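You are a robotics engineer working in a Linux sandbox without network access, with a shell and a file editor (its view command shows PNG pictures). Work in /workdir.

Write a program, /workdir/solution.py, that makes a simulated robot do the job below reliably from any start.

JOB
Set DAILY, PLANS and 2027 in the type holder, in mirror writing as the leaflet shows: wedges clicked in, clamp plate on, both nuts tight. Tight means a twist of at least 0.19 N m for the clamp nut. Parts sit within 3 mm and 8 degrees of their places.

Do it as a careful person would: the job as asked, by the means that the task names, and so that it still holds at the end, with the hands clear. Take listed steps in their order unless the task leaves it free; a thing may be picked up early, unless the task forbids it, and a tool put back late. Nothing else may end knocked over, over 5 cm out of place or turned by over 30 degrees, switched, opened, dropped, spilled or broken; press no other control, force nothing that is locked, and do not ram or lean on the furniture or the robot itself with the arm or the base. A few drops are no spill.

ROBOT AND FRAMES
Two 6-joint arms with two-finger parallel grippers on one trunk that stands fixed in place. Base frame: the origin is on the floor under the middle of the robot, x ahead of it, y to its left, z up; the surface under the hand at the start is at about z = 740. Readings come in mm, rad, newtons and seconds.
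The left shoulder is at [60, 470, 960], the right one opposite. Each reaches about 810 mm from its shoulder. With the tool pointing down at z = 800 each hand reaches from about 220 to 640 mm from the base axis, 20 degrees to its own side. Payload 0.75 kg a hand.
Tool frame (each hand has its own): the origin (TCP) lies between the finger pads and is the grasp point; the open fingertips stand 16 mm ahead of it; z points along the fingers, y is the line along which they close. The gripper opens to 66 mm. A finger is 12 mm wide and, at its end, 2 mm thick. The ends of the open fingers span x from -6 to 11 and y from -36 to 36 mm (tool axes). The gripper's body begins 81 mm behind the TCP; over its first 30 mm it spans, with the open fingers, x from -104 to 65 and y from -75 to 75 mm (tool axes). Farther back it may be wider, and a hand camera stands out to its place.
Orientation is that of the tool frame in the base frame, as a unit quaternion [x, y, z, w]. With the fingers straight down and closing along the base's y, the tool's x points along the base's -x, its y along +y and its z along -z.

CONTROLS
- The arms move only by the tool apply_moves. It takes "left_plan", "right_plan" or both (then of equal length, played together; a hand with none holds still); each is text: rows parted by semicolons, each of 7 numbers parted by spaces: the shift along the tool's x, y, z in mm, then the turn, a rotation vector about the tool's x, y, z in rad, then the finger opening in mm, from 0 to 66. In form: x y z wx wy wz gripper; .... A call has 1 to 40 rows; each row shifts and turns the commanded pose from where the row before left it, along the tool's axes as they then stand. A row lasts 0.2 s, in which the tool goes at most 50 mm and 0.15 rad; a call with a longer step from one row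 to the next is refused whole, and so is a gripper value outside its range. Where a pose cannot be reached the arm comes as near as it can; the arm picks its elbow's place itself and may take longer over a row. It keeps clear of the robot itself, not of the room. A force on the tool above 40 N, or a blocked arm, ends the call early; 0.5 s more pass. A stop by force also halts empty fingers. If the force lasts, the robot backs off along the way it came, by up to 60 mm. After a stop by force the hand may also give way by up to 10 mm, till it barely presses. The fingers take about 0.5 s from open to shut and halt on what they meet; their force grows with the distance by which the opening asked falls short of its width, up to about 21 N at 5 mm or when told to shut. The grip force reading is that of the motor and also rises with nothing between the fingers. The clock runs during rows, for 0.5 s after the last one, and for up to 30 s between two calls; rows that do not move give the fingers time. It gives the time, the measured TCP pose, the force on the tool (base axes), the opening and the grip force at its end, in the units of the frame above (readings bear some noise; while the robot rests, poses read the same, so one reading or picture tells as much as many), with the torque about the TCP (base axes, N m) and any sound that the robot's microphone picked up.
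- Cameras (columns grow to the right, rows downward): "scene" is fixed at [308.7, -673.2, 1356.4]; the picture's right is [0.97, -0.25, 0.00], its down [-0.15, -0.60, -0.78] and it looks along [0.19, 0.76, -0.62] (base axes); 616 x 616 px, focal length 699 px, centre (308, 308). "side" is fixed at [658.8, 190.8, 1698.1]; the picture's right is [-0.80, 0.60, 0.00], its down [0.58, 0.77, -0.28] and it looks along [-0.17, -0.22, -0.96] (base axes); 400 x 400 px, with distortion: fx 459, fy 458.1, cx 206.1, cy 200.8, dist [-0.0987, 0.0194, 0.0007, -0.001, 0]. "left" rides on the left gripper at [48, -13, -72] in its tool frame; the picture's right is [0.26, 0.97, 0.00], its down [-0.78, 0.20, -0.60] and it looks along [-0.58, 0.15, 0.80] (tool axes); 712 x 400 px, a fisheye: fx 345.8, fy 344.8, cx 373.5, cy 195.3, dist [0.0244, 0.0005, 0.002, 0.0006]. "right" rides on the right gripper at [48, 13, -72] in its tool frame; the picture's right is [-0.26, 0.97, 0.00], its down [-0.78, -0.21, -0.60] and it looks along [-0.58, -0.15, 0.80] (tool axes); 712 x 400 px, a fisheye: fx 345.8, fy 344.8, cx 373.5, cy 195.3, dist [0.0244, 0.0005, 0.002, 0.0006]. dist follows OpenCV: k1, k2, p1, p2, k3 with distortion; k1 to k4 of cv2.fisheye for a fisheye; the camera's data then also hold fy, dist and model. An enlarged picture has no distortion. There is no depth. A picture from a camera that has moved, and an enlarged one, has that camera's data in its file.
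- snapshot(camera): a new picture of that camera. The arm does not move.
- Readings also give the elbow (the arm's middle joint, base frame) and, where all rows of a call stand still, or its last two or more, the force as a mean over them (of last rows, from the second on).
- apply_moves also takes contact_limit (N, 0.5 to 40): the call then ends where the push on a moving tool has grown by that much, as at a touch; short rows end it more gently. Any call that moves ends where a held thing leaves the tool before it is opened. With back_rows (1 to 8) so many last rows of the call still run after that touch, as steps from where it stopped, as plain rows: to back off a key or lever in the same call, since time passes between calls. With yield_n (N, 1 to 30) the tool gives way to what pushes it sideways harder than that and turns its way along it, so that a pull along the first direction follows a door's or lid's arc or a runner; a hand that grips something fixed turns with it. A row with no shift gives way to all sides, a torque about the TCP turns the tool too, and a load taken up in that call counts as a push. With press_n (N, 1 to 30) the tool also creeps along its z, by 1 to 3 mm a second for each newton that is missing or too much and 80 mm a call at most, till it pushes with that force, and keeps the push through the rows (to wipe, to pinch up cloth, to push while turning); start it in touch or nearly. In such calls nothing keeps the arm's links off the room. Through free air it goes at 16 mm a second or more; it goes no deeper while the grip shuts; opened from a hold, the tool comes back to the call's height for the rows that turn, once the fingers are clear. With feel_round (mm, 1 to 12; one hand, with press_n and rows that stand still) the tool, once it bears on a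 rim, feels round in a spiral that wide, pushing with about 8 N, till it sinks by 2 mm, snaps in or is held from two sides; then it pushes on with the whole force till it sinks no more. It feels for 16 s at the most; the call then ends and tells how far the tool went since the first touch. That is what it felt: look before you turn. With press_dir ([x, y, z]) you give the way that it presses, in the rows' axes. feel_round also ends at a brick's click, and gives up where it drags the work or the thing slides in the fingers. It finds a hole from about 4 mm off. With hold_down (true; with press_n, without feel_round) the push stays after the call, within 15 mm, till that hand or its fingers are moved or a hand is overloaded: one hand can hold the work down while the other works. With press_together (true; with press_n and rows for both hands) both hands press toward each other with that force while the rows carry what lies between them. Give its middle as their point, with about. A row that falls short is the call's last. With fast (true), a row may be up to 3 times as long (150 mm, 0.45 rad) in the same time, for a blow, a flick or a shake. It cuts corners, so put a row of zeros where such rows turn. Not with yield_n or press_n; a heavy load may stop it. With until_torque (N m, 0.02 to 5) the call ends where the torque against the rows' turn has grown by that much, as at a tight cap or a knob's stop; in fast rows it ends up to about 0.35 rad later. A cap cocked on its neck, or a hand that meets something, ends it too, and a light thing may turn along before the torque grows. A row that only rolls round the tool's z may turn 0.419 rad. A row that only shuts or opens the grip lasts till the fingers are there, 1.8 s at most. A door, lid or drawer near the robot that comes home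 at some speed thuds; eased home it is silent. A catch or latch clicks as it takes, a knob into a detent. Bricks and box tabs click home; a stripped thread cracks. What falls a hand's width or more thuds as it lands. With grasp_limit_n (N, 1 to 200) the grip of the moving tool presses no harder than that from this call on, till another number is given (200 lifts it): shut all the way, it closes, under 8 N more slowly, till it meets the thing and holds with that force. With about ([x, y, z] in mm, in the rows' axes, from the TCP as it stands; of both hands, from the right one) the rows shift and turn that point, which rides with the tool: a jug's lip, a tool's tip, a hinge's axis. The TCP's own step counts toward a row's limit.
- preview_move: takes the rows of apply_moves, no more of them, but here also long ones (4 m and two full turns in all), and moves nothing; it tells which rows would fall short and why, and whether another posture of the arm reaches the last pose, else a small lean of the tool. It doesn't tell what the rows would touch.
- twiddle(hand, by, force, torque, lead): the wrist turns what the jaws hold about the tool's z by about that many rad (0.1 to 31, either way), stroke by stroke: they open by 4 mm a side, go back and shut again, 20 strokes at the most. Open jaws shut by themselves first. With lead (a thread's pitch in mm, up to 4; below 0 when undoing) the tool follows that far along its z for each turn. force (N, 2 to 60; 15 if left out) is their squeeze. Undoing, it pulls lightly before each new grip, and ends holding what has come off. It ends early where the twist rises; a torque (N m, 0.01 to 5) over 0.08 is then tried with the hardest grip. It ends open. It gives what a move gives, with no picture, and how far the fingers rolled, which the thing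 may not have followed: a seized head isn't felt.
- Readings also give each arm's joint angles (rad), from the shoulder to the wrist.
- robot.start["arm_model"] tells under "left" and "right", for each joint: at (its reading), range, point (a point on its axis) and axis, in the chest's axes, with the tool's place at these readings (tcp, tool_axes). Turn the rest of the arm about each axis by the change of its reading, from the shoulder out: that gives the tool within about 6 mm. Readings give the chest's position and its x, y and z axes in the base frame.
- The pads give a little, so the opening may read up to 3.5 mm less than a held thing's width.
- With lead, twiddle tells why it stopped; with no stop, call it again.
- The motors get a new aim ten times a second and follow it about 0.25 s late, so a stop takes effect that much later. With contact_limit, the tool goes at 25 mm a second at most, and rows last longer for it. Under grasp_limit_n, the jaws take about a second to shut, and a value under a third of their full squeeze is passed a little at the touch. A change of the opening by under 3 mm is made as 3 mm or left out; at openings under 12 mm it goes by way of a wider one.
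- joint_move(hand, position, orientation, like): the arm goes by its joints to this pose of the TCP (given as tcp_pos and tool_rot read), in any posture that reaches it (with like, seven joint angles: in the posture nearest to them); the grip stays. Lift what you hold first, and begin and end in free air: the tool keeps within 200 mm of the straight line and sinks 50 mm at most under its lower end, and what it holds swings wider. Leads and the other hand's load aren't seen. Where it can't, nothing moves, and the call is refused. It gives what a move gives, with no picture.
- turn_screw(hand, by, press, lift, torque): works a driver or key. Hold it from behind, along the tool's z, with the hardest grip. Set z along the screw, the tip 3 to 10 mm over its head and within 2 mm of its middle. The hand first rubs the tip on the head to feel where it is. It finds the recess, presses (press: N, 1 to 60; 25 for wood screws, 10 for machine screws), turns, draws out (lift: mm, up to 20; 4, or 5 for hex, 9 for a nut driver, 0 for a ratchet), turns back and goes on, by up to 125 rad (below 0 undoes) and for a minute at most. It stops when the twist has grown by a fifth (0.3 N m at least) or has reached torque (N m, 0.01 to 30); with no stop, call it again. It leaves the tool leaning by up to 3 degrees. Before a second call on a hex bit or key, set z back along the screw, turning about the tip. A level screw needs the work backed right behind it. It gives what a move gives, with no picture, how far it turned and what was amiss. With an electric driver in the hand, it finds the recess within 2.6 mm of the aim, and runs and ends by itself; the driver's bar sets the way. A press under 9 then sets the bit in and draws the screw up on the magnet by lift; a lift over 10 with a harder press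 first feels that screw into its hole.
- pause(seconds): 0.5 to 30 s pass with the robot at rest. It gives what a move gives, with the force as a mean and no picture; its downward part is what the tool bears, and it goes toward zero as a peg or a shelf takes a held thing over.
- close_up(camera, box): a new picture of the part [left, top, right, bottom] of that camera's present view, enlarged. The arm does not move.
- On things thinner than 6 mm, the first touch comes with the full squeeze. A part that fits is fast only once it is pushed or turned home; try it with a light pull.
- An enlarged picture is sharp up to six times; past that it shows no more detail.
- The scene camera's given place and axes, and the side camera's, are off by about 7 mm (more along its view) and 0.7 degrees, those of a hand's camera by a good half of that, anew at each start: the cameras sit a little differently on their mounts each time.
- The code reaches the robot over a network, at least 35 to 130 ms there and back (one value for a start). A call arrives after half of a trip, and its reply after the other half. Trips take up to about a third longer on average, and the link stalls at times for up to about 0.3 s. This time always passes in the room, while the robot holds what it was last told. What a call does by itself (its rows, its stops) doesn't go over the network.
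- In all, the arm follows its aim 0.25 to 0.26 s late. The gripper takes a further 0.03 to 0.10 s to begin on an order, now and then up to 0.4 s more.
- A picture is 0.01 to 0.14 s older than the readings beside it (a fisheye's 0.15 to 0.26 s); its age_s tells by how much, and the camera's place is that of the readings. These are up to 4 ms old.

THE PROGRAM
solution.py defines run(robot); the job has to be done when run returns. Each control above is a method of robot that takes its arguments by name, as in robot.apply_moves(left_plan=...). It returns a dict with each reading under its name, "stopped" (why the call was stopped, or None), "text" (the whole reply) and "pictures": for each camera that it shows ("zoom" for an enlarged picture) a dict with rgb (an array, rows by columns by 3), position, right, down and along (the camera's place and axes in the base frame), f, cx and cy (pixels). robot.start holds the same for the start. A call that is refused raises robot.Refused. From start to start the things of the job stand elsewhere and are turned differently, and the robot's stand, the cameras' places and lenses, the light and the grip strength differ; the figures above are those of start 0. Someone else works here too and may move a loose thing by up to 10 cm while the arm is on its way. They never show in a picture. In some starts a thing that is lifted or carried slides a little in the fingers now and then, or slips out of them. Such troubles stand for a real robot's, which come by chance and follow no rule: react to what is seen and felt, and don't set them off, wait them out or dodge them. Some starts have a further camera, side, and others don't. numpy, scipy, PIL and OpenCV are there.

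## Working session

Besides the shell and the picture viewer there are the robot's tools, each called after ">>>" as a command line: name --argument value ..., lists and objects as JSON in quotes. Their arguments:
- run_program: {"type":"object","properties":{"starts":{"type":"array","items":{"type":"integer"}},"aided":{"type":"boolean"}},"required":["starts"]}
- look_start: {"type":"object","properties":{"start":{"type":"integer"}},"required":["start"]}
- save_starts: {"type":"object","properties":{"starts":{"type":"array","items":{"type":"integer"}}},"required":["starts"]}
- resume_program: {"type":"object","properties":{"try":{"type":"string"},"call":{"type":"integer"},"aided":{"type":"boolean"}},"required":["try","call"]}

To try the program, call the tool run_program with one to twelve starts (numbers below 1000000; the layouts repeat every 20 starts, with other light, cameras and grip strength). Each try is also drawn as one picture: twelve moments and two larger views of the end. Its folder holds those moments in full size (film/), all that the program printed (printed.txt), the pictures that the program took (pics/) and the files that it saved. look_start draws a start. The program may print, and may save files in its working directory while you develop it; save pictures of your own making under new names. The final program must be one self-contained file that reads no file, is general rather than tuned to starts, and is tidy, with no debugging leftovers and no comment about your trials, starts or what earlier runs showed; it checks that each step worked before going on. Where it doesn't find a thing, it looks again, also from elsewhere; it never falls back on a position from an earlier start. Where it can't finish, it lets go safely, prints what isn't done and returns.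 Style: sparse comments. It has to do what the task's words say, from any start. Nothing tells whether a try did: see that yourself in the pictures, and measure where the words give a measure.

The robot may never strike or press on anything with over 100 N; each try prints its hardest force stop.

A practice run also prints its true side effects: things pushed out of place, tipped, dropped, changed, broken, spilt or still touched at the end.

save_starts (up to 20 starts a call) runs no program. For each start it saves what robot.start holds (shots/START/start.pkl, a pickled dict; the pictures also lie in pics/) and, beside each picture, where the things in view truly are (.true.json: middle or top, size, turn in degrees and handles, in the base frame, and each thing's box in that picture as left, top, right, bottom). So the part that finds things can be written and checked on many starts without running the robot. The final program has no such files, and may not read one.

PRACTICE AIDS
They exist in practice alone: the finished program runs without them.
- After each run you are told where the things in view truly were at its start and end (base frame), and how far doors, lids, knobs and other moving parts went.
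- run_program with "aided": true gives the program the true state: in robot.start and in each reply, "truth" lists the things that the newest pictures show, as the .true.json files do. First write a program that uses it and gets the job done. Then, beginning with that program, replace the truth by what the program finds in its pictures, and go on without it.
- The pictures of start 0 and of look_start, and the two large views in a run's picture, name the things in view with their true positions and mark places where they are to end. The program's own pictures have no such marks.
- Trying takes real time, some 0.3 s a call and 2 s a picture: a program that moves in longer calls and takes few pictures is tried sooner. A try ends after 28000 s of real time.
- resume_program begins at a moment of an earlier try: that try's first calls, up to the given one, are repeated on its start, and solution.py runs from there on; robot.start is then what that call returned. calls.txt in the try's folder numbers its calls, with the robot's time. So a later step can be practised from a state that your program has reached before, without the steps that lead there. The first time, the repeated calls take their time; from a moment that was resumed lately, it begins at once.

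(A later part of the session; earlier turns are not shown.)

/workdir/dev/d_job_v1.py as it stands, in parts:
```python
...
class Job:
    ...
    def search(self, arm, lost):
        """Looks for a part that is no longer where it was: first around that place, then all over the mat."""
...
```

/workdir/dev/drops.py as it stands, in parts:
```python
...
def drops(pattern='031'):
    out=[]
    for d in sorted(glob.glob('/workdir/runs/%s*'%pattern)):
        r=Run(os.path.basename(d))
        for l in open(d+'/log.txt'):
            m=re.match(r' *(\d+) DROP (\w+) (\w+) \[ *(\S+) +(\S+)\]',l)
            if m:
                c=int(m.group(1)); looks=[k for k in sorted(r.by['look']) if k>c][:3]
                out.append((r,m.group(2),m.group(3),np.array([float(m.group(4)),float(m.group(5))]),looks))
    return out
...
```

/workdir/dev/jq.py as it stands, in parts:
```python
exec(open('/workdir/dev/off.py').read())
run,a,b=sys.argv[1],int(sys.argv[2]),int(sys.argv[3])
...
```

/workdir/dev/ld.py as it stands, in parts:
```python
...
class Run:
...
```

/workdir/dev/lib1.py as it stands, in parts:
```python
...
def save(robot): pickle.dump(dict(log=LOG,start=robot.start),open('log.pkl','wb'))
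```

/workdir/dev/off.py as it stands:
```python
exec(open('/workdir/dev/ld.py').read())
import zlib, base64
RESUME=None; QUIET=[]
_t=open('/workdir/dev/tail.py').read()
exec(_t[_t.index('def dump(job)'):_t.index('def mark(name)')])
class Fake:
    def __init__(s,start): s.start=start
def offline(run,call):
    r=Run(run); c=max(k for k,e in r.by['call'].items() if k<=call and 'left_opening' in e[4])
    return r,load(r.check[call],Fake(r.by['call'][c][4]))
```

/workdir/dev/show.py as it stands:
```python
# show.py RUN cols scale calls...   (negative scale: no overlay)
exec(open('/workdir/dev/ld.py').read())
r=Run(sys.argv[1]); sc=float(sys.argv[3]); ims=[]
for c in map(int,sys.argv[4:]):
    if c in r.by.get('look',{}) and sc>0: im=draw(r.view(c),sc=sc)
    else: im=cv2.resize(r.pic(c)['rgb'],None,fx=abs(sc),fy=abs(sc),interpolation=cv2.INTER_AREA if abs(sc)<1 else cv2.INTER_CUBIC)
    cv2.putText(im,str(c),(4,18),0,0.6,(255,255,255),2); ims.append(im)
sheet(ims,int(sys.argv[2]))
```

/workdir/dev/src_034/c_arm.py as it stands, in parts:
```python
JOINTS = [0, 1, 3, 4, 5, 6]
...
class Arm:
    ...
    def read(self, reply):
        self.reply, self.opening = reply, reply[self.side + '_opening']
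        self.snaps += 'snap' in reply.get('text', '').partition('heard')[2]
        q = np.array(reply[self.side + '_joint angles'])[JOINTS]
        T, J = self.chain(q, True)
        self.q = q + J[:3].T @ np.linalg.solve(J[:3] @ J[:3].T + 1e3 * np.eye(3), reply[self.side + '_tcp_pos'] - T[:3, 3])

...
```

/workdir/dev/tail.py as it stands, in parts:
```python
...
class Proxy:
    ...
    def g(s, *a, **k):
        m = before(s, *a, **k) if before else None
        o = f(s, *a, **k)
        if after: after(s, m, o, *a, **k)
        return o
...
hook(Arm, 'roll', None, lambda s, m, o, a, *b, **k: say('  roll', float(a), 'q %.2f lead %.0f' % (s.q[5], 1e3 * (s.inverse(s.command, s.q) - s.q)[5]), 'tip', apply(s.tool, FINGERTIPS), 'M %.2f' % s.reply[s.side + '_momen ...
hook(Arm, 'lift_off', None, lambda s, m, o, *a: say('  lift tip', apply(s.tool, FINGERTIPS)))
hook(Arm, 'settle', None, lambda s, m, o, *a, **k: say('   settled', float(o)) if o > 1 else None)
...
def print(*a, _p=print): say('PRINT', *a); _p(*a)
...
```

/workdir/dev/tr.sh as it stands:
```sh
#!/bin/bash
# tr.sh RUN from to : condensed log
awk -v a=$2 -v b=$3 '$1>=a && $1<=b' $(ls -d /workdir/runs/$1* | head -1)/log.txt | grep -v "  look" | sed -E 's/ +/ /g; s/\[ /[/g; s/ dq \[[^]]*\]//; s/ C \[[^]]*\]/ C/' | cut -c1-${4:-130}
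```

```bash
cd /workdir; ls runs/034_start1012/film | tr '\n' ' '; for r in "1014 Y came" "1021 L came" "1017 wedge did"; do set -- $r; c=$(grep "PRINT Trouble: $2 $3" runs/034_start$1/log.txt | head -1 | awk '{print $1}'); echo "---- $1 $c"; bash dev/tr.sh 034_start$1 $((c-19)) $c 150; done
```

```text
00_0s.png 01_56s.png 02_93s.png 03_158s.png 04_252s.png 05_346s.png 06_536s.png 07_704s.png 08_873s.png 09_1076s.png 10_1260s.png 11_1555s.png ---- 1014 48
 29 mv r 17 tip [-43.5 -205.0 51.0] err [1.5 0.1 1.0]
 30 fit Y [-46.2 -210.2 -0.8] [-0.0 0.0 -0.5] moved [0.2 0.1 -0.8] 0.98
 31 mv r 3 tip [-47.2 -207.3 36.2] err [-1.1 -0.3 -0.9]
 32 mv r 3 tip [-46.6 -207.5 20.4] err [-0.5 -0.4 0.2]
 33 mv r 3 tip [-46.6 -207.5 16.6] err [-0.5 -0.3 -0.5]
 34 grip r 0 24.50 32.70 [-46.0 -207.5 16.6]
 34 == lower_into_channel right 45.00 11.40
 35 mv r 21 tip [41.6 13.4 69.1] err [-4.1 -0.7 -5.8]
 36 reg r True 443 0.82 d [0.4 1.5 0.9] [0.0 0.2 -0.3]
 36 fit Y [43.4 11.7 52.1] [-0.5 -5.9 -0.3] moved [0.3 0.3 -0.5] 0.95
 37 mv r 3 tip [43.8 13.7 64.8] err [-2.0 -1.1 -3.7]
 38 mv r 3 tip [46.0 13.9 65.8] err [0.1 -0.8 -2.8]
 39 mv r 3 tip [47.6 15.0 49.4] err [1.6 0.1 3.0]
 40 mv r 3 tip [47.1 16.3 47.1] err [0.7 1.1 1.1]
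 40 settled 1.14
 41 reg r True 417 0.81 d [0.2 1.1 0.8] [-0.4 0.0 0.2]
 41 fit Y [49.1 14.0 29.6] [-0.9 -7.0 -0.2] moved [-0.0 0.0 -0.3] 0.94
 42 mv r 3 tip [46.8 15.0 42.3] err [-0.0 -0.9 -0.4]
 43 mv r 3 tip [46.4 14.3 37.0] err [0.8 0.2 0.2] C part [48.2 10.7 18.8]
 44 mv r 3 tip [42.7 14.4 36.9] err [0.6 -0.0 0.3] C part [44.2 10.8 18.7]
 45 mv r 8 tip [43.9 11.4 32.6] err [1.1 -0.1 2.0] C part [44.1 8.9 14.1]
 45 == slide right 0
 46 mv r 8 tip [45.0 20.3 32.0] err [-0.9 0.5 2.4] C part [44.2 17.6 13.6]
 48 reg r True 382 0.77 d [0.1 0.6 0.0] [-0.4 -0.0 -0.1]
 48 fit Y [45.3 20.7 19.9] [1.0 0.8 1.3] moved [0.1 0.2 -0.2] 0.97
 48 PRINT Trouble: Y came out of its channel
---- 1021 70
 51 mv r 4 tip [-42.3 -149.1 21.4] err [-0.0 -0.2 -0.7]
 52 mv r 3 tip [-42.1 -149.1 19.6] err [0.3 -0.2 0.5]
 53 grip r 0 24.50 26.90 [-41.0 -148.2 20.1]
 53 == lower_into_channel right 45.00 -23.99
 54 mv r 15 tip [44.4 -22.7 73.9] err [-1.1 -1.5 -2.0]
 55 reg r True 403 0.77 d [-0.4 -0.4 -0.8] [0.1 0.1 -0.0]
 55 fit L [45.9 -26.1 54.2] [-0.3 -6.6 -0.0] moved [-0.2 -0.2 -0.4] 0.98
 56 mv r 3 tip [44.8 -21.0 67.0] err [-0.8 0.2 -2.3]
 57 mv r 3 tip [47.0 -19.4 51.4] err [1.2 1.7 4.2]
 58 mv r 3 tip [46.1 -20.3 46.4] err [0.1 -0.2 -0.2]
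 59 reg r True 346 0.71 d [0.0 0.2 0.2] [0.0 0.2 0.0]
 59 fit L [48.3 -23.0 27.6] [0.2 -6.9 0.4] moved [0.0 -0.0 -0.3] 0.97
 60 mv r 3 tip [44.8 -20.7 41.5] err [-0.8 -0.2 -2.5]
 61 mv r 3 tip [44.6 -21.7 42.0] err [-1.2 -0.6 -2.0]
 62 mv r 3 tip [45.1 -21.7 42.7] err [-0.7 -0.6 -1.3]
 63 mv r 3 tip [45.7 -20.7 38.1] err [0.3 0.3 1.2] C part [47.6 -23.6 19.1]
 64 mv r 3 tip [42.6 -21.5 37.8] err [0.8 -0.2 0.5] C part [44.3 -24.5 18.8]
 65 mv r 8 tip [44.8 -22.7 32.7] err [1.0 -1.9 1.6] C part [44.7 -26.1 13.6]
 65 == slide right 0
 66 mv r 4 tip [45.0 -9.9 32.6] err [-0.7 0.2 2.3] C part [44.5 -12.3 13.4]
 67 mv r 8 tip [44.9 2.6 32.5] err [-0.4 -2.0 2.4] C part [44.5 -0.4 13.4]
 68 mv r 3 tip [44.3 9.6 32.8] err [-0.7 1.5 2.7] C part [44.2 6.7 13.7]
 70 reg r True 364 0.68 d [0.1 -0.7 0.2] [-0.2 -0.0 0.1]
 70 fit L [46.5 7.3 19.9] [0.1 -1.2 0.2] moved [0.0 -0.0 -0.1] 0.98
 70 PRINT Trouble: L came out of its channel
---- 1017 550
 531 mv r 3 tip [-42.0 -29.8 31.9] err [3.0 -1.0 4.6] C part [-39.7 -31.0 22.5]
 532 mv r 4 tip [-42.1 -29.8 31.7] err [6.6 -1.3 5.1] C part [-39.8 -31.2 22.3]
 533 mv r 8 tip [-41.7 -29.5 32.0] err [5.7 1.7 10.3] C part [-39.9 -30.3 22.5]
 534 mv r 3 tip [-41.0 -29.8 41.2] err [0.7 -0.3 1.2] C part [-39.3 -30.6 31.7]
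 535 mv r 8 tip [-43.9 -32.5 39.5] err [0.4 0.6 1.9]
 536 reg r True 200 0.77 d [0.2 -0.1 -0.3] [-0.0 -0.0 -0.1]
 536 fit wedge [-43.0 -34.0 29.7] [-0.5 -6.1 0.8] moved [-0.8 -0.7 -0.1] 0.86
 537 mv r 3 tip [-43.3 -32.9 34.7] err [-0.5 0.2 0.4]
 538 mv r 3 tip [-44.5 -29.9 34.4] err [-1.3 -1.3 -0.8] C part [-43.7 -31.5 24.8]
 539 mv r 3 tip [-42.3 -29.6 31.5] err [1.3 -1.0 4.0] C part [-41.5 -31.1 22.0]
 540 mv r 3 tip [-42.3 -29.6 31.5] err [4.9 -1.3 4.7] C part [-41.4 -31.1 21.9]
 541 mv r 8 tip [-41.7 -29.9 31.7] err [4.2 1.5 9.9] C part [-41.5 -30.7 22.0]
 542 mv r 3 tip [-41.2 -30.1 38.7] err [0.5 -0.2 -1.0] C part [-41.0 -30.9 29.0]
 543 mv r 8 tip [-42.1 -33.3 37.0] err [0.7 -0.2 -0.9]
 544 reg r True 222 0.83 d [-0.3 0.8 0.1] [0.0 -0.1 0.1]
 544 fit wedge [-40.1 -34.1 27.5] [-0.7 -6.1 0.4] moved [0.7 -0.7 -0.1] 0.87
 545 mv r 3 tip [-44.8 -33.3 35.5] err [-0.7 0.2 0.4]
 546 mv r 3 tip [-44.3 -28.9 34.3] err [0.1 -0.5 -0.2] C part [-42.1 -30.5 24.7]
 547 mv r 3 tip [-45.0 -28.7 28.9] err [-0.2 -0.2 1.5] C part [-42.8 -30.2 19.3]
 548 mv r 3 tip [-45.7 -29.2 27.7] err [2.6 -0.8 0.8] C part [-43.5 -30.9 18.1]
 549 mv r 8 tip [-45.1 -29.5 26.5] err [2.4 1.2 4.6] C part [-43.6 -30.5 16.7]
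 550 mv r 3 tip [-43.9 -28.8 35.8] err [1.2 0.7 1.2] C part [-42.4 -29.7 26.0]
 550 PRINT Trouble: wedge did not go into its channel
```

```bash
cd /workdir && cat > /tmp/q1.py <<'E'
exec(open('/workdir/dev/off.py').read())
import re
D=[]
for d in sorted(glob.glob('runs/034*')):
    r=Run(os.path.basename(d)); L=open(d+'/log.txt').read().split('\n'); ins=False
    for i,l in enumerate(L):
        if '== slide' in l: ins=True; side=l.split()[3]
        if ins and ' look ' in l:
            c=int(l.split()[0]); ins=False
            a,b=r.by['call'][c-2][4],r.by['call'][c-1][4]; g=r.by['call'][c+1][4]
            f=r.by['follow'].get(c-2)
            if not f: continue
            f=f[3]; k=side+'_tcp_pos'; kq=side+'_joint angles'
            dq=(np.array(b[kq])-a[kq])[JOINTS]*1e3
            D.append((d[-4:],c,side,np.subtract(b[k],a[k]),np.subtract(g[k],b[k]),dq,(f['qc']-f['q'])*1e3,f['rising']*1e3,f['falling']*1e3))
for side in ('right','left'):
  for j,n in ((3,'relax'),(4,'open')):
    X=np.array([d[j] for d in D if d[2]==side]); print(side,n,len(X),'p5',np.percentile(X,5,0),'p50',np.percentile(X,50,0),'p95',np.percentile(X,95,0),'max',X.max(0))
for d in sorted(D,key=lambda d:-d[3][2])[:8]: print(*d[:4],'dq',d[5].round(),'lead',d[6].round(),'r',d[7].round(),'f',d[8].round())
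E
python3 /tmp/q1.py | sed -E 's/\.0\b//g; s/ +/ /g'
```

```text
Traceback (most recent call last):
  File "/tmp/q1.py", line 15, in <module>
    D.append((d[-4:],c,side,np.subtract(b[k],a[k]),np.subtract(g[k],b[k]),dq,(f['qc']-f['q'])*1e3,f['rising']*1e3,f['falling']*1e3))
                                                               ~^^^
KeyError: 'right_tcp_pos'
```

```bash
cd /workdir && sed -i "s/            if not f: continue/            if not f or side+'_tcp_pos' not in g: continue/" /tmp/q1.py && python3 /tmp/q1.py | sed -E 's/\.0\b//g; s/ +/ /g'
```

```text
right relax 86 p5 [-0.5 -0.6 -0.2] p50 [-0.1 -0.1 0.1] p95 [0.1 0.4 2] max [0.2 1 4.1]
right open 86 p5 [-0.5 -0.7 -1.8] p50 [0.2 0.1 0.2] p95 [1.7 1.5 1.4] max [2.4 1.6 3.5]
left relax 99 p5 [-0.3 -0.7 -0.1] p50 [ 0 -0.1 0.2] p95 [0.4 0.1 0.7] max [0.8 0.3 3.4]
left open 99 p5 [-1.1 -1 -0.3] p50 [-0.1 -0.1 0.2] p95 [1.2 0.6 1.6] max [2.2 1.3 4.8]
1020 46 right [-0.3 0.7 4.1] dq [ 0 5 -21 -2 19 3] lead [ 4 -4 -22 1 -1 6] r [ 5 -13 0 6 1 5] f [ -6 -42 -13 -1 -4 -4]
1018 106 left [ 0.2 -0.8 3.4] dq [ 2 2 -14 -8 13 7] lead [-31 -12 -4 -23 9 2] r [ 5 -8 -7 5 4 7] f [ -5 -38 -24 -2 -2 -2]
1016 284 left [ 0.3 -1 2.9] dq [ 2 0 -10 -2 11 3] lead [-32 -9 6 -15 1 -4] r [ 5 -15 1 5 1 4] f [ -7 -39 -18 2 -3 -7]
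1013 66 right [-0.5 0.4 2.2] dq [ 2 2 -12 -5 10 2] lead [ 12 -14 -17 -1 -9 3] r [ 4 -11 -8 7 6 7] f [ -7 -33 -27 -1 1 -5]
1018 206 right [-0.1 0.1 2.2] dq [ -2 4 -14 -2 16 0] lead [ 22 -8 -13 21 -16 -9] r [ 5 -11 -3 7 2 7] f [ -6 -34 -23 1 -3 -4]
1021 187 left [-0.2 -0.6 2] dq [ 0 3 -17 -6 16 3] lead [-34 -18 20 -6 -10 -12] r [ 6 -16 -2 7 2 5] f [ -6 -38 -21 -1 -7 -5]
1022 139 right [-0.1 -0.5 2] dq [-1 -2 -7 -3 13 -3] lead [ 26 -10 -12 15 -16 -4] r [ 3 -12 -8 7 3 5] f [-10 -34 -18 1 -3 -9]
1023 250 right [0 0 2] dq [ 0 1 -12 -6 13 4] lead [ 29 -19 -11 8 -22 6] r [ 5 -13 -3 6 1 6] f [ -6 -38 -21 -0 -5 -4]
```

```bash
cd /workdir && bash dev/tr.sh 034_start1017 505 531 150; python3 dev/show.py 034_start1017 2 -1 528 536 544 553
```

```text
 505 mv r 3 tip [-1.9 -28.9 29.9] err [1.1 -0.6 0.1] C part [-0.5 -30.7 17.5]
 506 mv r 8 tip [-0.9 -30.6 26.1] err [0.8 1.1 1.5] C part [-0.3 -31.7 13.6]
 506 == release right 34 30
 507 grip r 34 33.90 0.00 [-2.1 -31.1 23.5]
 508 mv r 5 tip [-3.4 -30.6 50.8] err [-1.4 0.6 -2.7]
 508 == press_wedge wedge
 509 mv r 11 tip [1.2 -30.4 61.8] err [1.2 1.2 1.8]
 510 reg r True 408 0.93 d [0.9 -0.1 -0.2] [0.1 -0.1 -0.1]
 511 mv r 24 tip [7.3 -32.5 57.0] err [1.6 -2.7 -1.0]
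 512 mv r 3 tip [6.0 -29.2 52.0] err [0.2 0.6 1.0]
 513 mv r 3 tip [4.6 -29.1 39.3] err [-1.3 0.9 0.3]
 514 mv r 3 tip [4.8 -30.2 31.7] err [-0.8 -0.9 2.8] C part 
 515 >> apply_moves None heard: snap
 515 mv r 3 tip [4.7 -30.5 30.3] err [-1.2 -0.7 1.3] C part 
 516 mv r 6 tip [5.5 -30.9 61.9] err [-0.2 -1.1 -2.2]
 516 == set_wedge 2
 516 == pick right wedge
 517 mv r 21 tip [89.3 -152.7 48.7] err [-1.6 -0.1 -1.3]
 518 fit wedge [90.4 -152.5 2.2] [0.0 0.0 -0.0] moved [0.2 0.3 2.2] 0.99
 519 mv r 3 tip [88.9 -151.0 30.0] err [-1.6 0.0 -1.7]
 520 mv r 3 tip [89.7 -150.8 14.9] err [-0.7 0.2 0.2]
 521 mv r 3 tip [92.6 -151.1 11.6] err [2.1 -0.0 -0.1]
 522 mv r 3 tip [91.5 -150.9 11.5] err [1.1 0.3 -0.0]
 523 grip r 0 24.00 21.50 [90.2 -151.3 11.3]
 523 == lower_into_channel right -45.00 -31.09 3.50
 524 mv r 20 tip [-42.5 -32.0 66.8] err [0.9 1.0 0.1]
 525 reg r True 257 0.79 d [0.3 0.5 -0.9] [-0.1 -0.1 -0.0]
 525 fit wedge [-39.8 -32.9 56.7] [-0.0 -6.9 -0.4] moved [0.6 -0.5 -0.1] 0.87
 526 mv r 3 tip [-43.8 -32.3 59.1] err [-0.1 0.5 0.8]
 527 mv r 3 tip [-43.3 -31.7 38.4] err [1.1 1.3 0.9]
 528 reg r True 217 0.82 d [-0.3 -0.4 0.4] [-0.1 -0.1 -0.1]
 528 fit wedge [-41.2 -33.6 29.6] [-0.6 -6.7 0.5] moved [0.7 -0.6 -0.1] 0.87
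 529 mv r 3 tip [-44.7 -32.7 35.1] err [-0.0 0.4 0.8]
 530 mv r 3 tip [-43.8 -29.6 35.3] err [0.7 -0.8 1.0] C part [-41.5 -30.9 25.9]
 531 mv r 3 tip [-42.0 -29.8 31.9] err [3.0 -1.0 4.6] C part [-39.7 -31.0 22.5]Traceback (most recent call last):
  File "/workdir/dev/show.py", line 6, in <module>
    else: im=cv2.resize(r.pic(c)['rgb'],None,fx=abs(sc),fy=abs(sc),interpolation=cv2.INTER_AREA if abs(sc)<1 else cv2.INTER_CUBIC)
                        ~~~~~^^^
  File "<string>", line 13, in pic
KeyError: 553
```

```bash
cd /workdir && python3 dev/show.py 034_start1017 2 -1 528 536 544 551 && bash dev/tr.sh 034_start1017 550 600 120 | grep -v -E " mv | det " | head -30
```

```text
 550 PRINT Trouble: wedge did not go into its channel
 552 == recover
 554 == put_down right
 558 == release right 36.00 40
 559 grip r 36.00 36.00 0.00 [-1.1 -218.0 13.1]
 561 == take_stock
 561 == take_bearings left
 565 reg l True 730 0.93 d [-0.9 -1.2 0.2] [0.1 -0.1 -0.1]
 565 == survey left ((-12, 190), (-12, 285), (115, 215))
 571 == take_bearings right
 575 reg r True 629 0.82 d [-0.4 -0.7 -0.1] [0.1 0.1 0.3]
 575 == survey right ((-12, 190), (-12, 285), (115, 215))
 581 == set_wedge 2
 581 == pick right wedge
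 583 fit wedge [-0.3 -219.7 0.8] [0.0 -0.0 -0.4] moved [0.4 0.1 0.8] 0.99
 588 grip r 0 24.00 20.50 [0.7 -218.2 9.7]
 588 == lower_into_channel right -45.00 -31.09 3.50
 590 reg r True 268 0.82 d [0.4 0.4 -0.8] [-0.1 -0.1 -0.2]
 590 fit wedge [-42.5 -33.9 52.5] [-0.3 -6.7 -0.3] moved [0.2 0.0 -1.9] 0.95
 592 reg r True 226 0.82 d [0.1 0.2 0.5] [-0.1 -0.2 -0.1]
 592 fit wedge [-43.0 -33.7 29.1] [-0.8 -6.9 0.1] moved [-0.1 -0.0 -0.5] 0.95
 597 == release right 34 30
 598 grip r 34 33.90 0.10 [-46.3 -31.6 23.8]
 599 == press_wedge wedge
```

View /tmp/m.png

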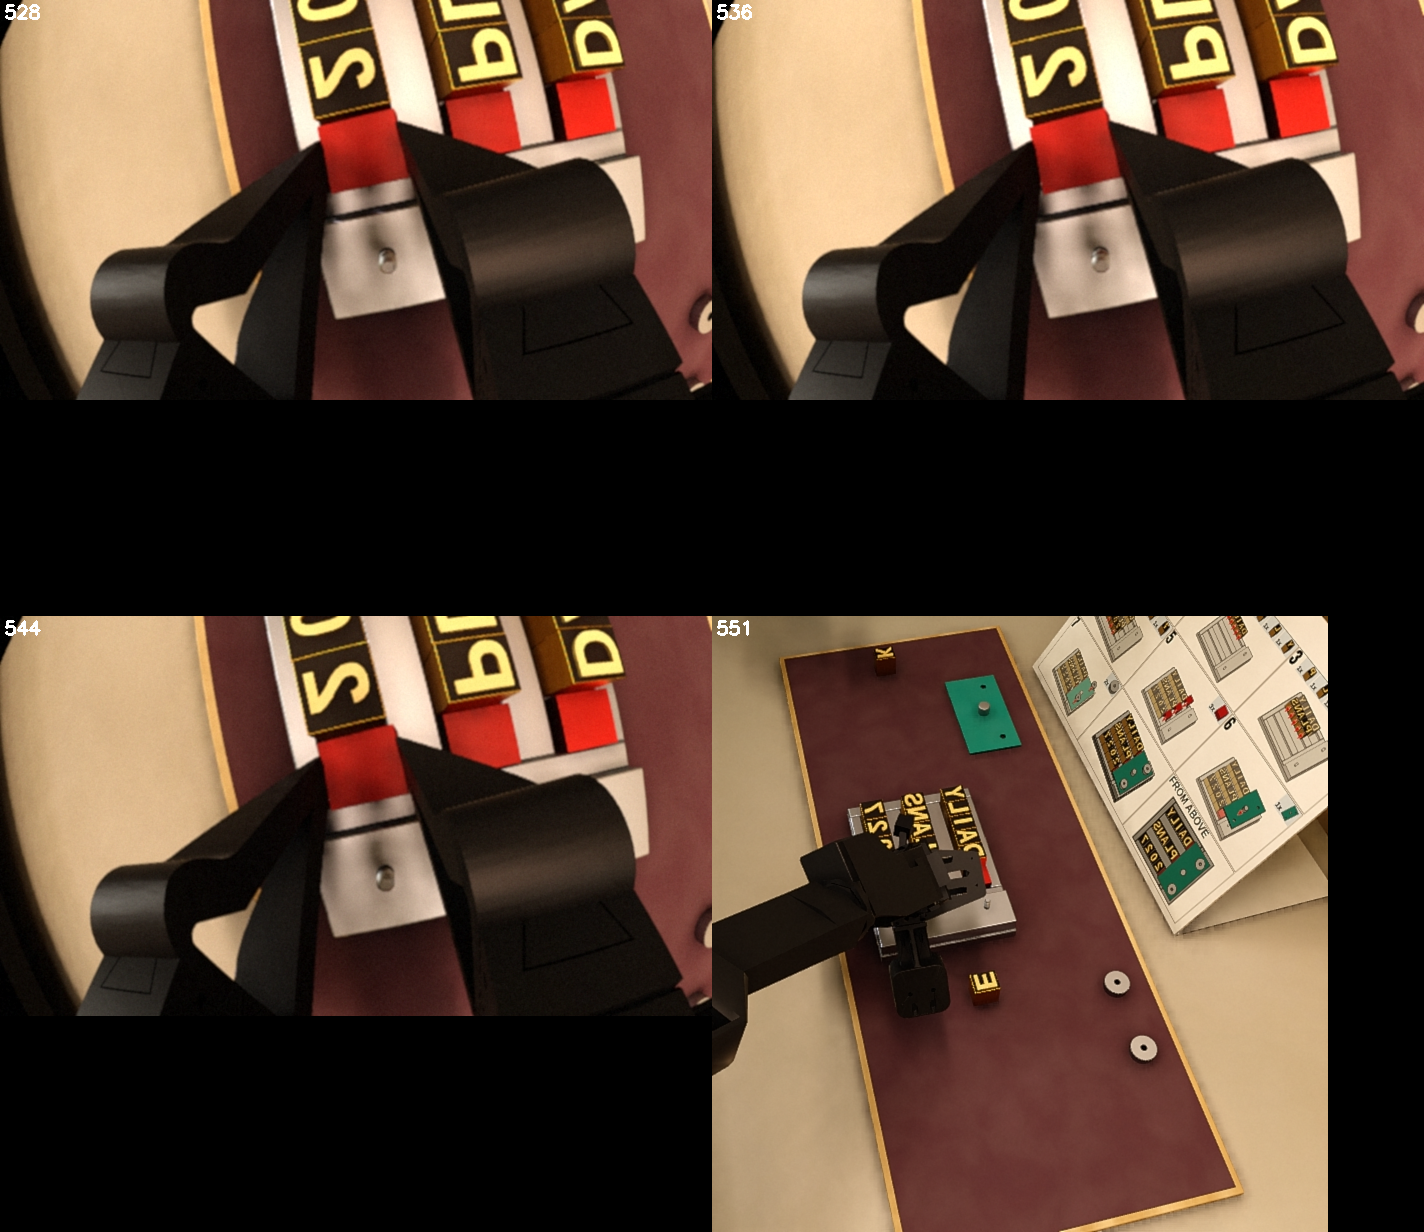

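```bash
cd /workdir && cat > dev/sum.py <<'E'
# sum.py BATCH : snaps, nut strokes, troubles; montage of the end -> /tmp/m.png
import sys,glob,re,os,numpy as np,cv2
from PIL import Image
ims=[]
for d in sorted(glob.glob('/workdir/runs/%s*'%sys.argv[1])):
    if os.path.exists(d+'/log.txt'):
        L=open(d+'/log.txt').read().split('\n'); out=[]; tw=False
        for l in L:
            if '== tighten' in l: out.append('|'); tw=False
            if '== run_down' in l: tw=False; n=0
            if '== twist_nut' in l: tw=True; cur=[]
            m=re.search(r'roll 0.08 .* M (\S+) (\S+)',l)
            if tw and m: cur.append((float(m[1]),float(m[2])))
            if tw and 'lift tip' in l and cur: out.append('%.2f%s'%(max(abs(c[0]) for c in cur),'r' if cur[-1][1]>min(c[1] for c in cur)+0.55 else '')); cur=[]
        print(d[-4:],'snaps',sum('snap' in l and 'heard' in l for l in L),'thud',sum('thud' in l for l in L),'rescues',sum('== rescue' in l for l in L),*out)
    im=np.array(Image.open(sorted(glob.glob(d+'/film/*.png'))[-1]).convert('RGB'))
    im=cv2.resize(im[130:430,170:470],(330,330),interpolation=cv2.INTER_CUBIC); cv2.putText(im,d.split('start')[1],(4,18),0,0.6,(255,255,255),2); ims.append(im)
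while len(ims)%4: ims.append(ims[0]*0)
Image.fromarray(np.vstack([np.hstack(ims[k:k+4]) for k in range(0,len(ims),4)])).save('/tmp/m.png')
E
python3 dev/sum.py 034
```

```text
1012 snaps 3 thud 0 rescues 0 | 0.47 0.47 | 0.49 0.53
1013 snaps 3 thud 0 rescues 0 | 0.43r 0.51 | 0.44 0.44
1014 snaps 3 thud 0 rescues 0 | 0.50 0.44 | 0.41 0.49
1015 snaps 3 thud 0 rescues 0 | 0.48 0.46 | 0.44 0.50
1016 snaps 3 thud 0 rescues 0 | 0.48 0.49 | 0.38 0.43
1017 snaps 3 thud 0 rescues 0 | 0.49 0.45 | 0.41r 0.39r
1018 snaps 3 thud 0 rescues 0 | 0.45 0.46 | 0.41 0.43r
1019 snaps 3 thud 0 rescues 0 | 0.44 0.42 | 0.44 0.43
1020 snaps 3 thud 0 rescues 0 | 0.50 0.50 | 0.47 0.42
1021 snaps 3 thud 0 rescues 0 | 0.50 0.51 | 0.47 0.52
1022 snaps 3 thud 0 rescues 1 | 0.47 0.42 | 0.50 0.48
1023 snaps 3 thud 0 rescues 0 | 0.46 0.47 | 0.48 0.48
```

View /tmp/m.png

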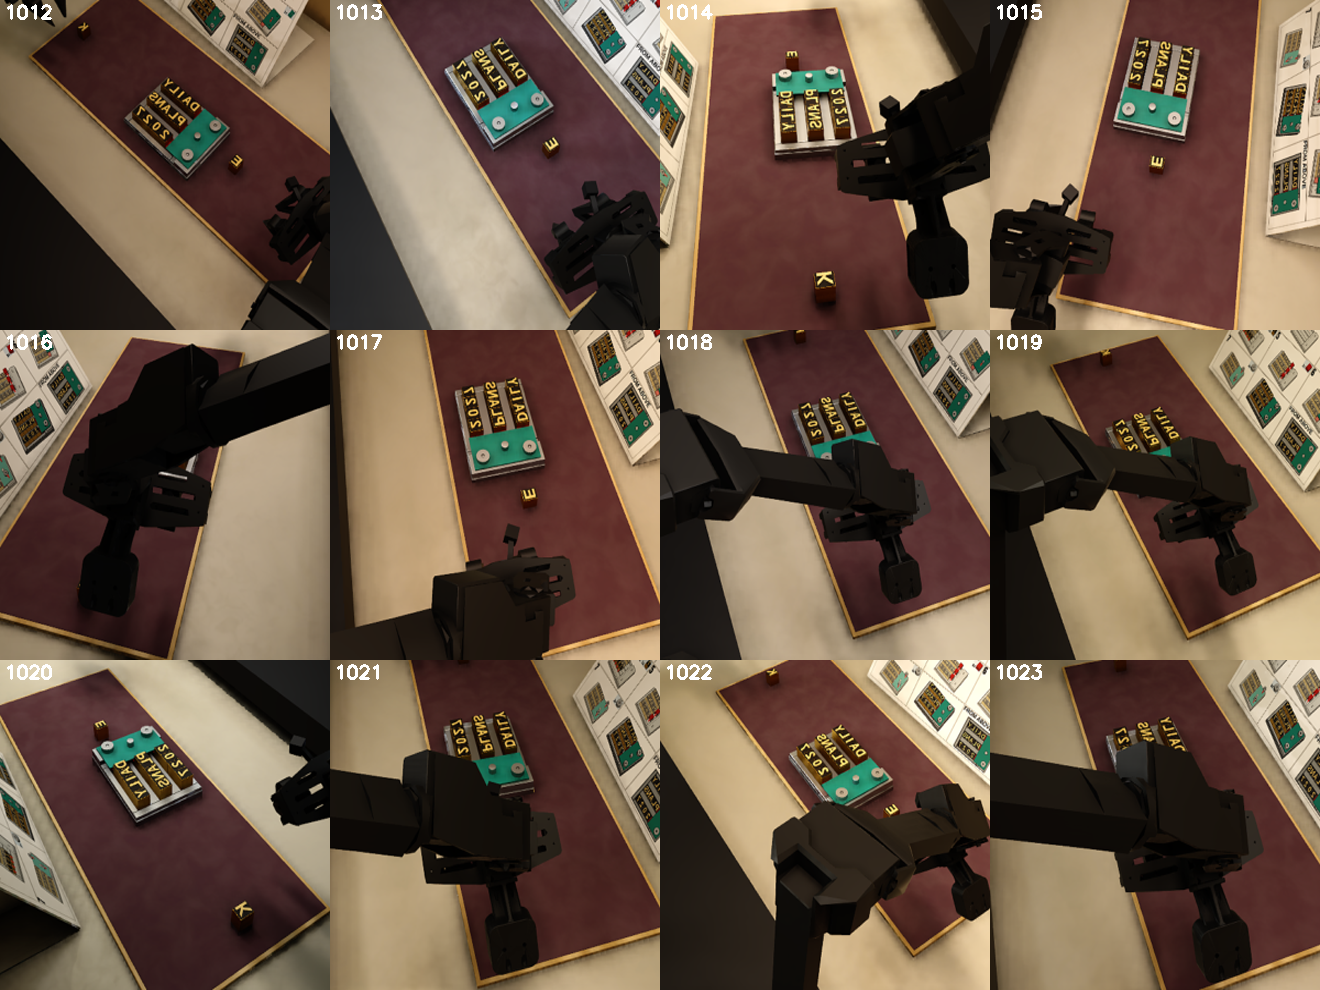

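```bash
cd /workdir && for s in 1017 1018 1019 1021; do ls runs/034_start$s/film | tail -1; tail -4 runs/034_start$s/log.txt | sed -E 's/ +/ /g' | cut -c1-120; done; python3 -c "
from PIL import Image
im=Image.open('runs/034_start1018/film.png'); print(im.size); im.crop((0,600,1280,1000)).save('/tmp/m.png')"
```

```text
11_1607s.png
 924 reg r True 189 0.79 d [1.3 2.3 0.1] [ 0.2 -0.3 0.1]
 924 fit nut [ 43.6 -71.0 32.0] [ 0.0 -0.0 -0.0] moved [ 0.3 -0.3 0.0] 0.88
 924 fit nut [ 42.7 -71.2 34.1] [ 0.0 -0.0 -0.0] moved [-0.8 -0.2 2.1] 0.87
 925 mv r 13 tip [ -70.4 -290.9 139.3] err [-0.4 -0.9 -0.7] dq [ 2 -1 0 -10 -1 9]
11_1408s.png
 800 reg r True 175 0.81 d [1.5 1.9 0.2] [ 0.2 -0.3 0.2]
 800 fit nut [ 43.8 -71.0 32.0] [-0.0 -0.1 -0.0] moved [0.5 0.4 0.0] 0.87
 800 fit nut [ 42.7 -71.3 34.5] [ 0.0 -0.1 -0.0] moved [-1.0 -0.3 2.5] 0.86
 801 mv r 13 tip [ -68.3 -289.5 139.1] err [ 1.7 0.5 -0.9] dq [ 4 2 -2 -5 -10 -1]
11_1391s.png
 804 reg r True 148 0.84 d [ 1.3 0.8 -0.5] [ 0.0 -0.2 0.0]
 804 fit nut [ 43.7 -71.0 32.0] [0.0 0.0 0.0] moved [ 0.4 -0.3 -0.0] 0.84
 804 fit nut [ 43.8 -70.9 31.8] [0.1 0.0 0.0] moved [ 0.1 0.0 -0.2] 0.84
 805 mv r 13 tip [ -69.3 -290.4 139.6] err [ 0.7 -0.4 -0.4] dq [ 0 1 -1 -3 -2 0]
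11_1567s.png
 923 reg r True 197 0.92 d [1.3 2.1 0.2] [ 0.2 -0.3 0.2]
 923 fit nut [ 43.4 -71.5 32.0] [ 0.0 -0.0 0.0] moved [ 0.1 -0.1 0.0] 0.82
 923 fit nut [ 42.6 -71.7 33.8] [ 0.0 -0.0 0.0] moved [-0.8 -0.2 1.8] 0.82
 924 mv r 13 tip [ -70.5 -289.9 139.7] err [-0.5 0.1 -0.3] dq [ 5 -4 4 -7 -8 3]
(1280, 1000)
```

View /tmp/m.png

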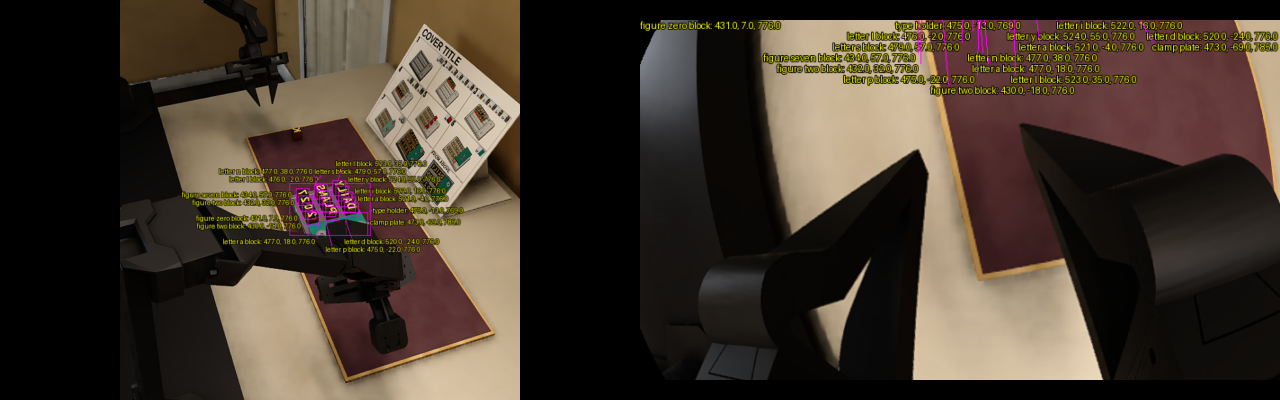

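```bash
cd /workdir && grep -l -i crack runs/03[04]*/log.txt; cat runs/030*/log.txt runs/034*/log.txt | grep -o "PRINT Trouble.*" | sed -E 's/row [0-9]+ \([a-z]+ hand\)//; s/; the comm.*//' | sort | uniq -c | sort -rn; c=$(grep "PRINT Trouble: the wedge" runs/030_start1002/log.txt | head -1 | awk '{print $1}'); bash dev/tr.sh 030_start1002 $((c-62)) $((c+50)) 120 | grep -v -E " det | mv r (1|2)[0-9] " | grep -E "==|C |snap|fit wedge|PRINT|grip" | head -90
```

```text
     21 PRINT Trouble: stopped in : the held thing left the tool
      3 PRINT Trouble: D is not where it was
      2 PRINT Trouble: L not found
      1 PRINT Trouble: wedge did not go into its channel
      1 PRINT Trouble: the wedge of 2027 did not click in
      1 PRINT Trouble: the holder is not where it was
      1 PRINT Trouble: Y not found
      1 PRINT Trouble: Y is not where it was
      1 PRINT Trouble: Y came out of its channel
      1 PRINT Trouble: N is not where it was
      1 PRINT Trouble: L is not where it was
      1 PRINT Trouble: L came out of its channel
      1 PRINT Trouble: A is not where it was
      1 PRINT Trouble: A did not go into its channel
      1 PRINT Trouble: 7 is not where it was
 469 mv r 3 tip [-39.3 -29.4 31.2] err [-0.1 0.5 2.2] C part 
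 470 mv r 3 tip [-40.7 -29.7 30.1] err [-1.1 0.1 0.9] C part 
 471 mv r 5 tip [-40.9 -29.7 30.1] err [-1.7 0.1 1.1] C part 
 472 mv r 6 tip [-40.8 -30.0 30.3] err [-1.6 -0.0 -0.1] C part 
 473 mv r 8 tip [-41.1 -30.1 30.1] err [-1.9 -0.3 1.1] C part 
 474 == press_wedge wedge
 480 mv r 3 tip [-38.8 -29.8 31.1] err [0.6 -0.1 2.1] C part 
 481 mv r 3 tip [-40.5 -30.0 30.2] err [-1.3 0.2 1.0] C part 
 482 mv r 5 tip [-40.4 -29.9 30.1] err [-0.8 -0.5 1.2] C part 
 483 mv r 6 tip [-40.8 -30.6 30.2] err [-1.5 -0.7 -0.1] C part 
 484 mv r 8 tip [-41.1 -30.4 29.8] err [-1.9 -0.6 0.9] C part 
 485 == set_wedge 2 wedge
 485 == pick right wedge
 487 fit wedge [-44.5 -32.3 12.0] [-0.0 0.0 1.1] moved [-0.2 -0.6 0.0] 0.93
 491 grip r 0 24.00 24.00 [-44.8 -30.4 21.3]
 491 == lower_into_channel right -45.00 -31.25 3.50
 493 fit wedge [-42.1 -33.2 59.4] [0.3 -7.2 -0.5] moved [-0.2 -0.4 -0.2] 0.94
 496 fit wedge [-42.3 -33.6 29.0] [-0.4 -7.1 -0.2] moved [-0.0 0.0 0.0] 0.93
 499 mv r 3 tip [-44.4 -29.4 33.5] err [-1.1 -0.6 -1.2] C part [-43.5 -31.1 23.9]
 500 mv r 3 tip [-44.6 -29.2 26.6] err [-0.9 -0.4 -1.0] C part [-43.7 -30.8 17.0]
 501 mv r 3 tip [-45.6 -29.1 26.9] err [1.9 -0.6 0.2] C part [-44.7 -30.7 17.3]
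 502 mv r 8 tip [-44.7 -30.9 23.0] err [1.0 1.1 1.2] C part [-44.6 -32.1 13.3]
 502 == release right 34 30
 503 grip r 34 33.80 0.00 [-43.8 -31.1 22.8]
 504 == press_wedge wedge
 510 mv r 3 tip [-38.7 -30.1 31.2] err [0.3 0.0 2.1] C part 
 511 mv r 3 tip [-40.3 -30.5 30.1] err [-0.8 -0.5 0.8] C part 
 512 mv r 5 tip [-40.4 -30.4 30.0] err [-1.1 -0.6 1.0] C part 
 513 mv r 6 tip [-40.3 -30.4 29.7] err [-0.9 -0.9 0.7] C part 
 514 mv r 8 tip [-40.7 -30.6 29.7] err [-1.5 -0.8 0.8] C part 
 515 == press_wedge wedge
 521 mv r 3 tip [-39.7 -29.8 30.7] err [-0.4 -0.1 1.8] C part 
 522 mv r 3 tip [-40.9 -29.8 29.7] err [-1.6 -0.1 0.8] C part 
 523 mv r 5 tip [-41.2 -30.2 29.9] err [-2.0 -0.2 -0.1] C part 
 524 mv r 6 tip [-41.4 -29.9 29.9] err [-2.2 -0.1 0.9] C part 
 525 mv r 8 tip [-41.8 -31.1 30.0] err [-2.6 -1.1 -0.3] C part 
 526 PRINT Trouble: the wedge of 2027 did not click in
 527 == recover
 530 == take_stock
 530 == take_bearings left
 534 == survey left ((-12, 190), (-12, 285), (115, 215))
 540 == take_bearings right
 544 == survey right ((-12, 190), (-12, 285), (115, 215))
 550 == press_wedge wedge
 556 mv r 3 tip [-38.7 -29.9 31.0] err [0.5 -0.1 2.0] C part 
 557 mv r 3 tip [-40.6 -30.1 30.4] err [-1.1 -0.1 1.2] C part 
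 558 mv r 5 tip [-40.3 -30.0 30.2] err [-0.7 -0.7 1.3] C part 
 559 mv r 6 tip [-40.6 -30.2 30.3] err [-1.1 -0.8 1.3] C part 
 560 mv r 8 tip [-40.9 -30.4 30.2] err [-1.7 -0.6 1.2] C part 
 561 == press_wedge wedge
 567 mv r 3 tip [-38.4 -30.0 30.9] err [0.8 -0.2 1.9] C part 
 568 mv r 3 tip [-40.0 -30.4 30.2] err [-0.8 -0.4 1.1] C part 
 569 mv r 5 tip [-40.0 -30.3 30.0] err [-0.8 -0.5 1.0] C part 
 570 mv r 6 tip [-40.2 -30.4 30.1] err [-1.0 -0.8 1.0] C part 
 571 mv r 8 tip [-40.4 -30.6 29.9] err [-1.3 -0.8 1.0] C part 
 572 == set_wedge 2 wedge
 572 == pick right wedge
 574 fit wedge [-44.4 -32.4 12.3] [-0.0 0.0 0.7] moved [-0.1 0.0 0.3] 0.94
```

```bash
cd /workdir && bash dev/tr.sh 030_start1002 574 612 120 | grep -E "==|C |snap|fit wedge|PRINT|grip" | head -24; cat > /tmp/q4.py <<'E'
import glob,re,numpy as np
for f in sorted(glob.glob('runs/03[04]*/log.txt')):
    L=open(f).read().split('\n'); out=[]; st=None
    for l in L:
        m=re.search(r'== lower_into_channel right (\S+) (\S+) 3.50',l)
        if m: st='low'; y=float(m[2]); out.append('|%+d %.1f'%(float(m[1]),y))
        m=re.search(r'part \[(.*)\]',l)
        if m and st=='low': p=np.array(m[1].split(),float)
        if '== release' in l and st=='low': out.append('(%.1f)'%p[1]); st=None
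        if '== press_wedge' in l: st='p'; n=0; out.append('')
        if st=='p' and ' C [' in l: n+=1; out[-1]=out[-1].replace(str(n-1),'')+str(n)
        if 'snap' in l and 'heard' in l: 
            out[-1]+='*'
        if '== set_' in l: st=None
    print(f[14:18],*out)
E
python3 /tmp/q4.py
```

```text
 574 fit wedge [-44.4 -32.4 12.3] [-0.0 0.0 0.7] moved [-0.1 0.0 0.3] 0.94
 578 grip r 0 24.00 23.90 [-45.0 -30.8 20.9]
 578 == lower_into_channel right -45.00 -31.25 3.50
 580 fit wedge [-42.3 -34.7 56.9] [-0.1 -6.9 0.4] moved [0.3 -0.3 -0.2] 0.94
 583 fit wedge [-42.0 -34.4 29.3] [-0.4 -6.5 -0.0] moved [0.0 0.0 -0.1] 0.93
 585 mv r 3 tip [-43.7 -29.4 33.2] err [-0.9 -0.4 -0.8] C part [-43.1 -30.8 24.2]
 586 mv r 3 tip [-42.5 -29.3 27.3] err [0.7 -0.4 0.3] C part [-42.0 -30.7 18.2]
 587 mv r 3 tip [-45.6 -29.1 25.3] err [1.5 -0.9 0.2] C part [-45.0 -30.7 16.3]
 588 mv r 8 tip [-45.1 -31.0 21.7] err [0.4 0.8 0.4] C part [-45.2 -32.0 12.6]
 588 == release right 34 30
 589 grip r 34 33.90 0.00 [-43.8 -31.8 22.0]
 590 == press_wedge wedge
 596 mv r 3 tip [-39.2 -29.7 31.0] err [-0.0 0.1 2.0] C part 
 597 mv r 3 tip [-40.6 -30.0 30.2] err [-1.0 0.0 0.8] C part 
 598 >> apply_moves None heard: snap
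 598 mv r 5 tip [-39.9 -30.4 29.5] err [-0.4 -1.1 0.6] C part 
 599 == set_plate
 599 == pick left plate
 609 grip l 0 12.90 24.20 [125.7 215.4 10.0]
1000 |+45 -31.0 (-32.2) *3 |+0 -31.2 (-32.0) *2 |-45 -31.7 (-32.5) 5 5 |-45 -31.7 (-32.0) 5 *5
1001 |+45 -31.4 (-31.9) *2 |+0 -31.3 (-32.5) 5 *2 |-45 -31.3 (-31.9) *2
1002 |+45 -31.1 (-32.0) *2 |+0 -31.2 (-32.1) *3 |-45 -31.2 (-31.9) 5 5 |-45 -31.2 (-32.1) 5 5 5 5 |-45 -31.2 (-32.0) *3
1003 |+45 -31.0 (-31.9) *3 |+0 -31.1 (-31.9) 5 *3 |-45 -31.4 (-31.9) 5 5 |-45 -31.4 (-32.4) *3
1004 |+45 -31.0 (-32.0) *2 |+0 -30.9 (-31.7) 5 *3 |-45 -31.1 (-31.4) 5 *2
1005 |+45 -30.9 (-31.7) *3 |+0 -31.6 (-31.9) *2 |-45 -31.4 (-32.4) 5 5 |-45 -31.4 (-32.4) *4
1006
1007 |+45 -31.0 (-31.7) *2 |+0 -31.1 (-31.8) *2 |-45 -31.4 (-32.1) *2
1008 |+45 -30.8 (-31.8) *3 |+0 -31.1 (-31.5) *5 |-45 -31.0 (-31.2) *2
1009 |+45 -30.9 (-31.6) *3 |+0 -30.9 (-32.0) *2 |-45 -31.3 (-32.0) *2
1010
1011 |+45 -30.9 (-31.9) 5 *2 |+0 -31.0 (-31.1) *2 |-45 -31.2 (-32.0) 5 5 |-45 -31.2 (-31.9) *2
1012 |+45 -30.7 (-31.8) *2 |+0 -30.8 (-31.8) 5 *5 |-45 -31.2 (-31.9) 5 5 |-45 -31.2 (-31.9) 5 *3
1013 |+45 -31.1 (-31.5) *2 |+0 -31.6 (-32.2) *3 |-45 -31.3 (-31.9) 5 *2
1014 |+45 -30.9 (-31.2) *3 |+0 -31.1 (-31.7) *2 |-45 -31.5 (-31.9) *3
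1015 |+45 -31.4 (-31.4) *2 |+0 -31.4 (-32.0) *3 |-45 -31.6 (-32.1) *3
1016 |+45 -30.7 (-31.6) *2 |+0 -30.9 (-31.4) 5 *2 |-45 -31.7 (-31.1) 5 5 |-45 -31.7 (-31.1) *3
1017 |+45 -31.0 (-31.5) *2 |+0 -31.1 (-31.7) *2 |-45 -31.1 (-219.0) |-45 -31.1 (-31.5) 5 *2
1018 |+45 -30.9 (-32.0) *3 |+0 -31.0 (-31.7) *3 |-45 -31.6 (-31.5) 5 5 |-45 -31.6 (-32.3) *3
1019 |+45 -30.9 (-31.8) *2 |+0 -31.1 (-32.0) 5 5 |+0 -31.1 (-32.2) *2 |-45 -31.6 (-32.2) *3
1020 |+45 -31.1 (-31.9) *3 |+0 -31.2 (-32.3) 5 *4 |-45 -31.3 (-31.9) 5 5 |-45 -31.3 (-32.1) *5
1021 |+45 -31.3 (-31.9) *3 |+0 -31.0 (-31.6) *2 |-45 -31.2 (-31.7) *2
1022 |+45 -31.0 (-31.8) *2 |+0 -31.1 (-31.9) 5 5 |+0 -31.1 (-31.6) 5 *2 |-45 -31.4 (-31.6) *4
1023 |+45 -30.9 (-31.7) *2 |+0 -31.1 (-31.9) *2 |-45 -31.2 (-31.8) *2
```

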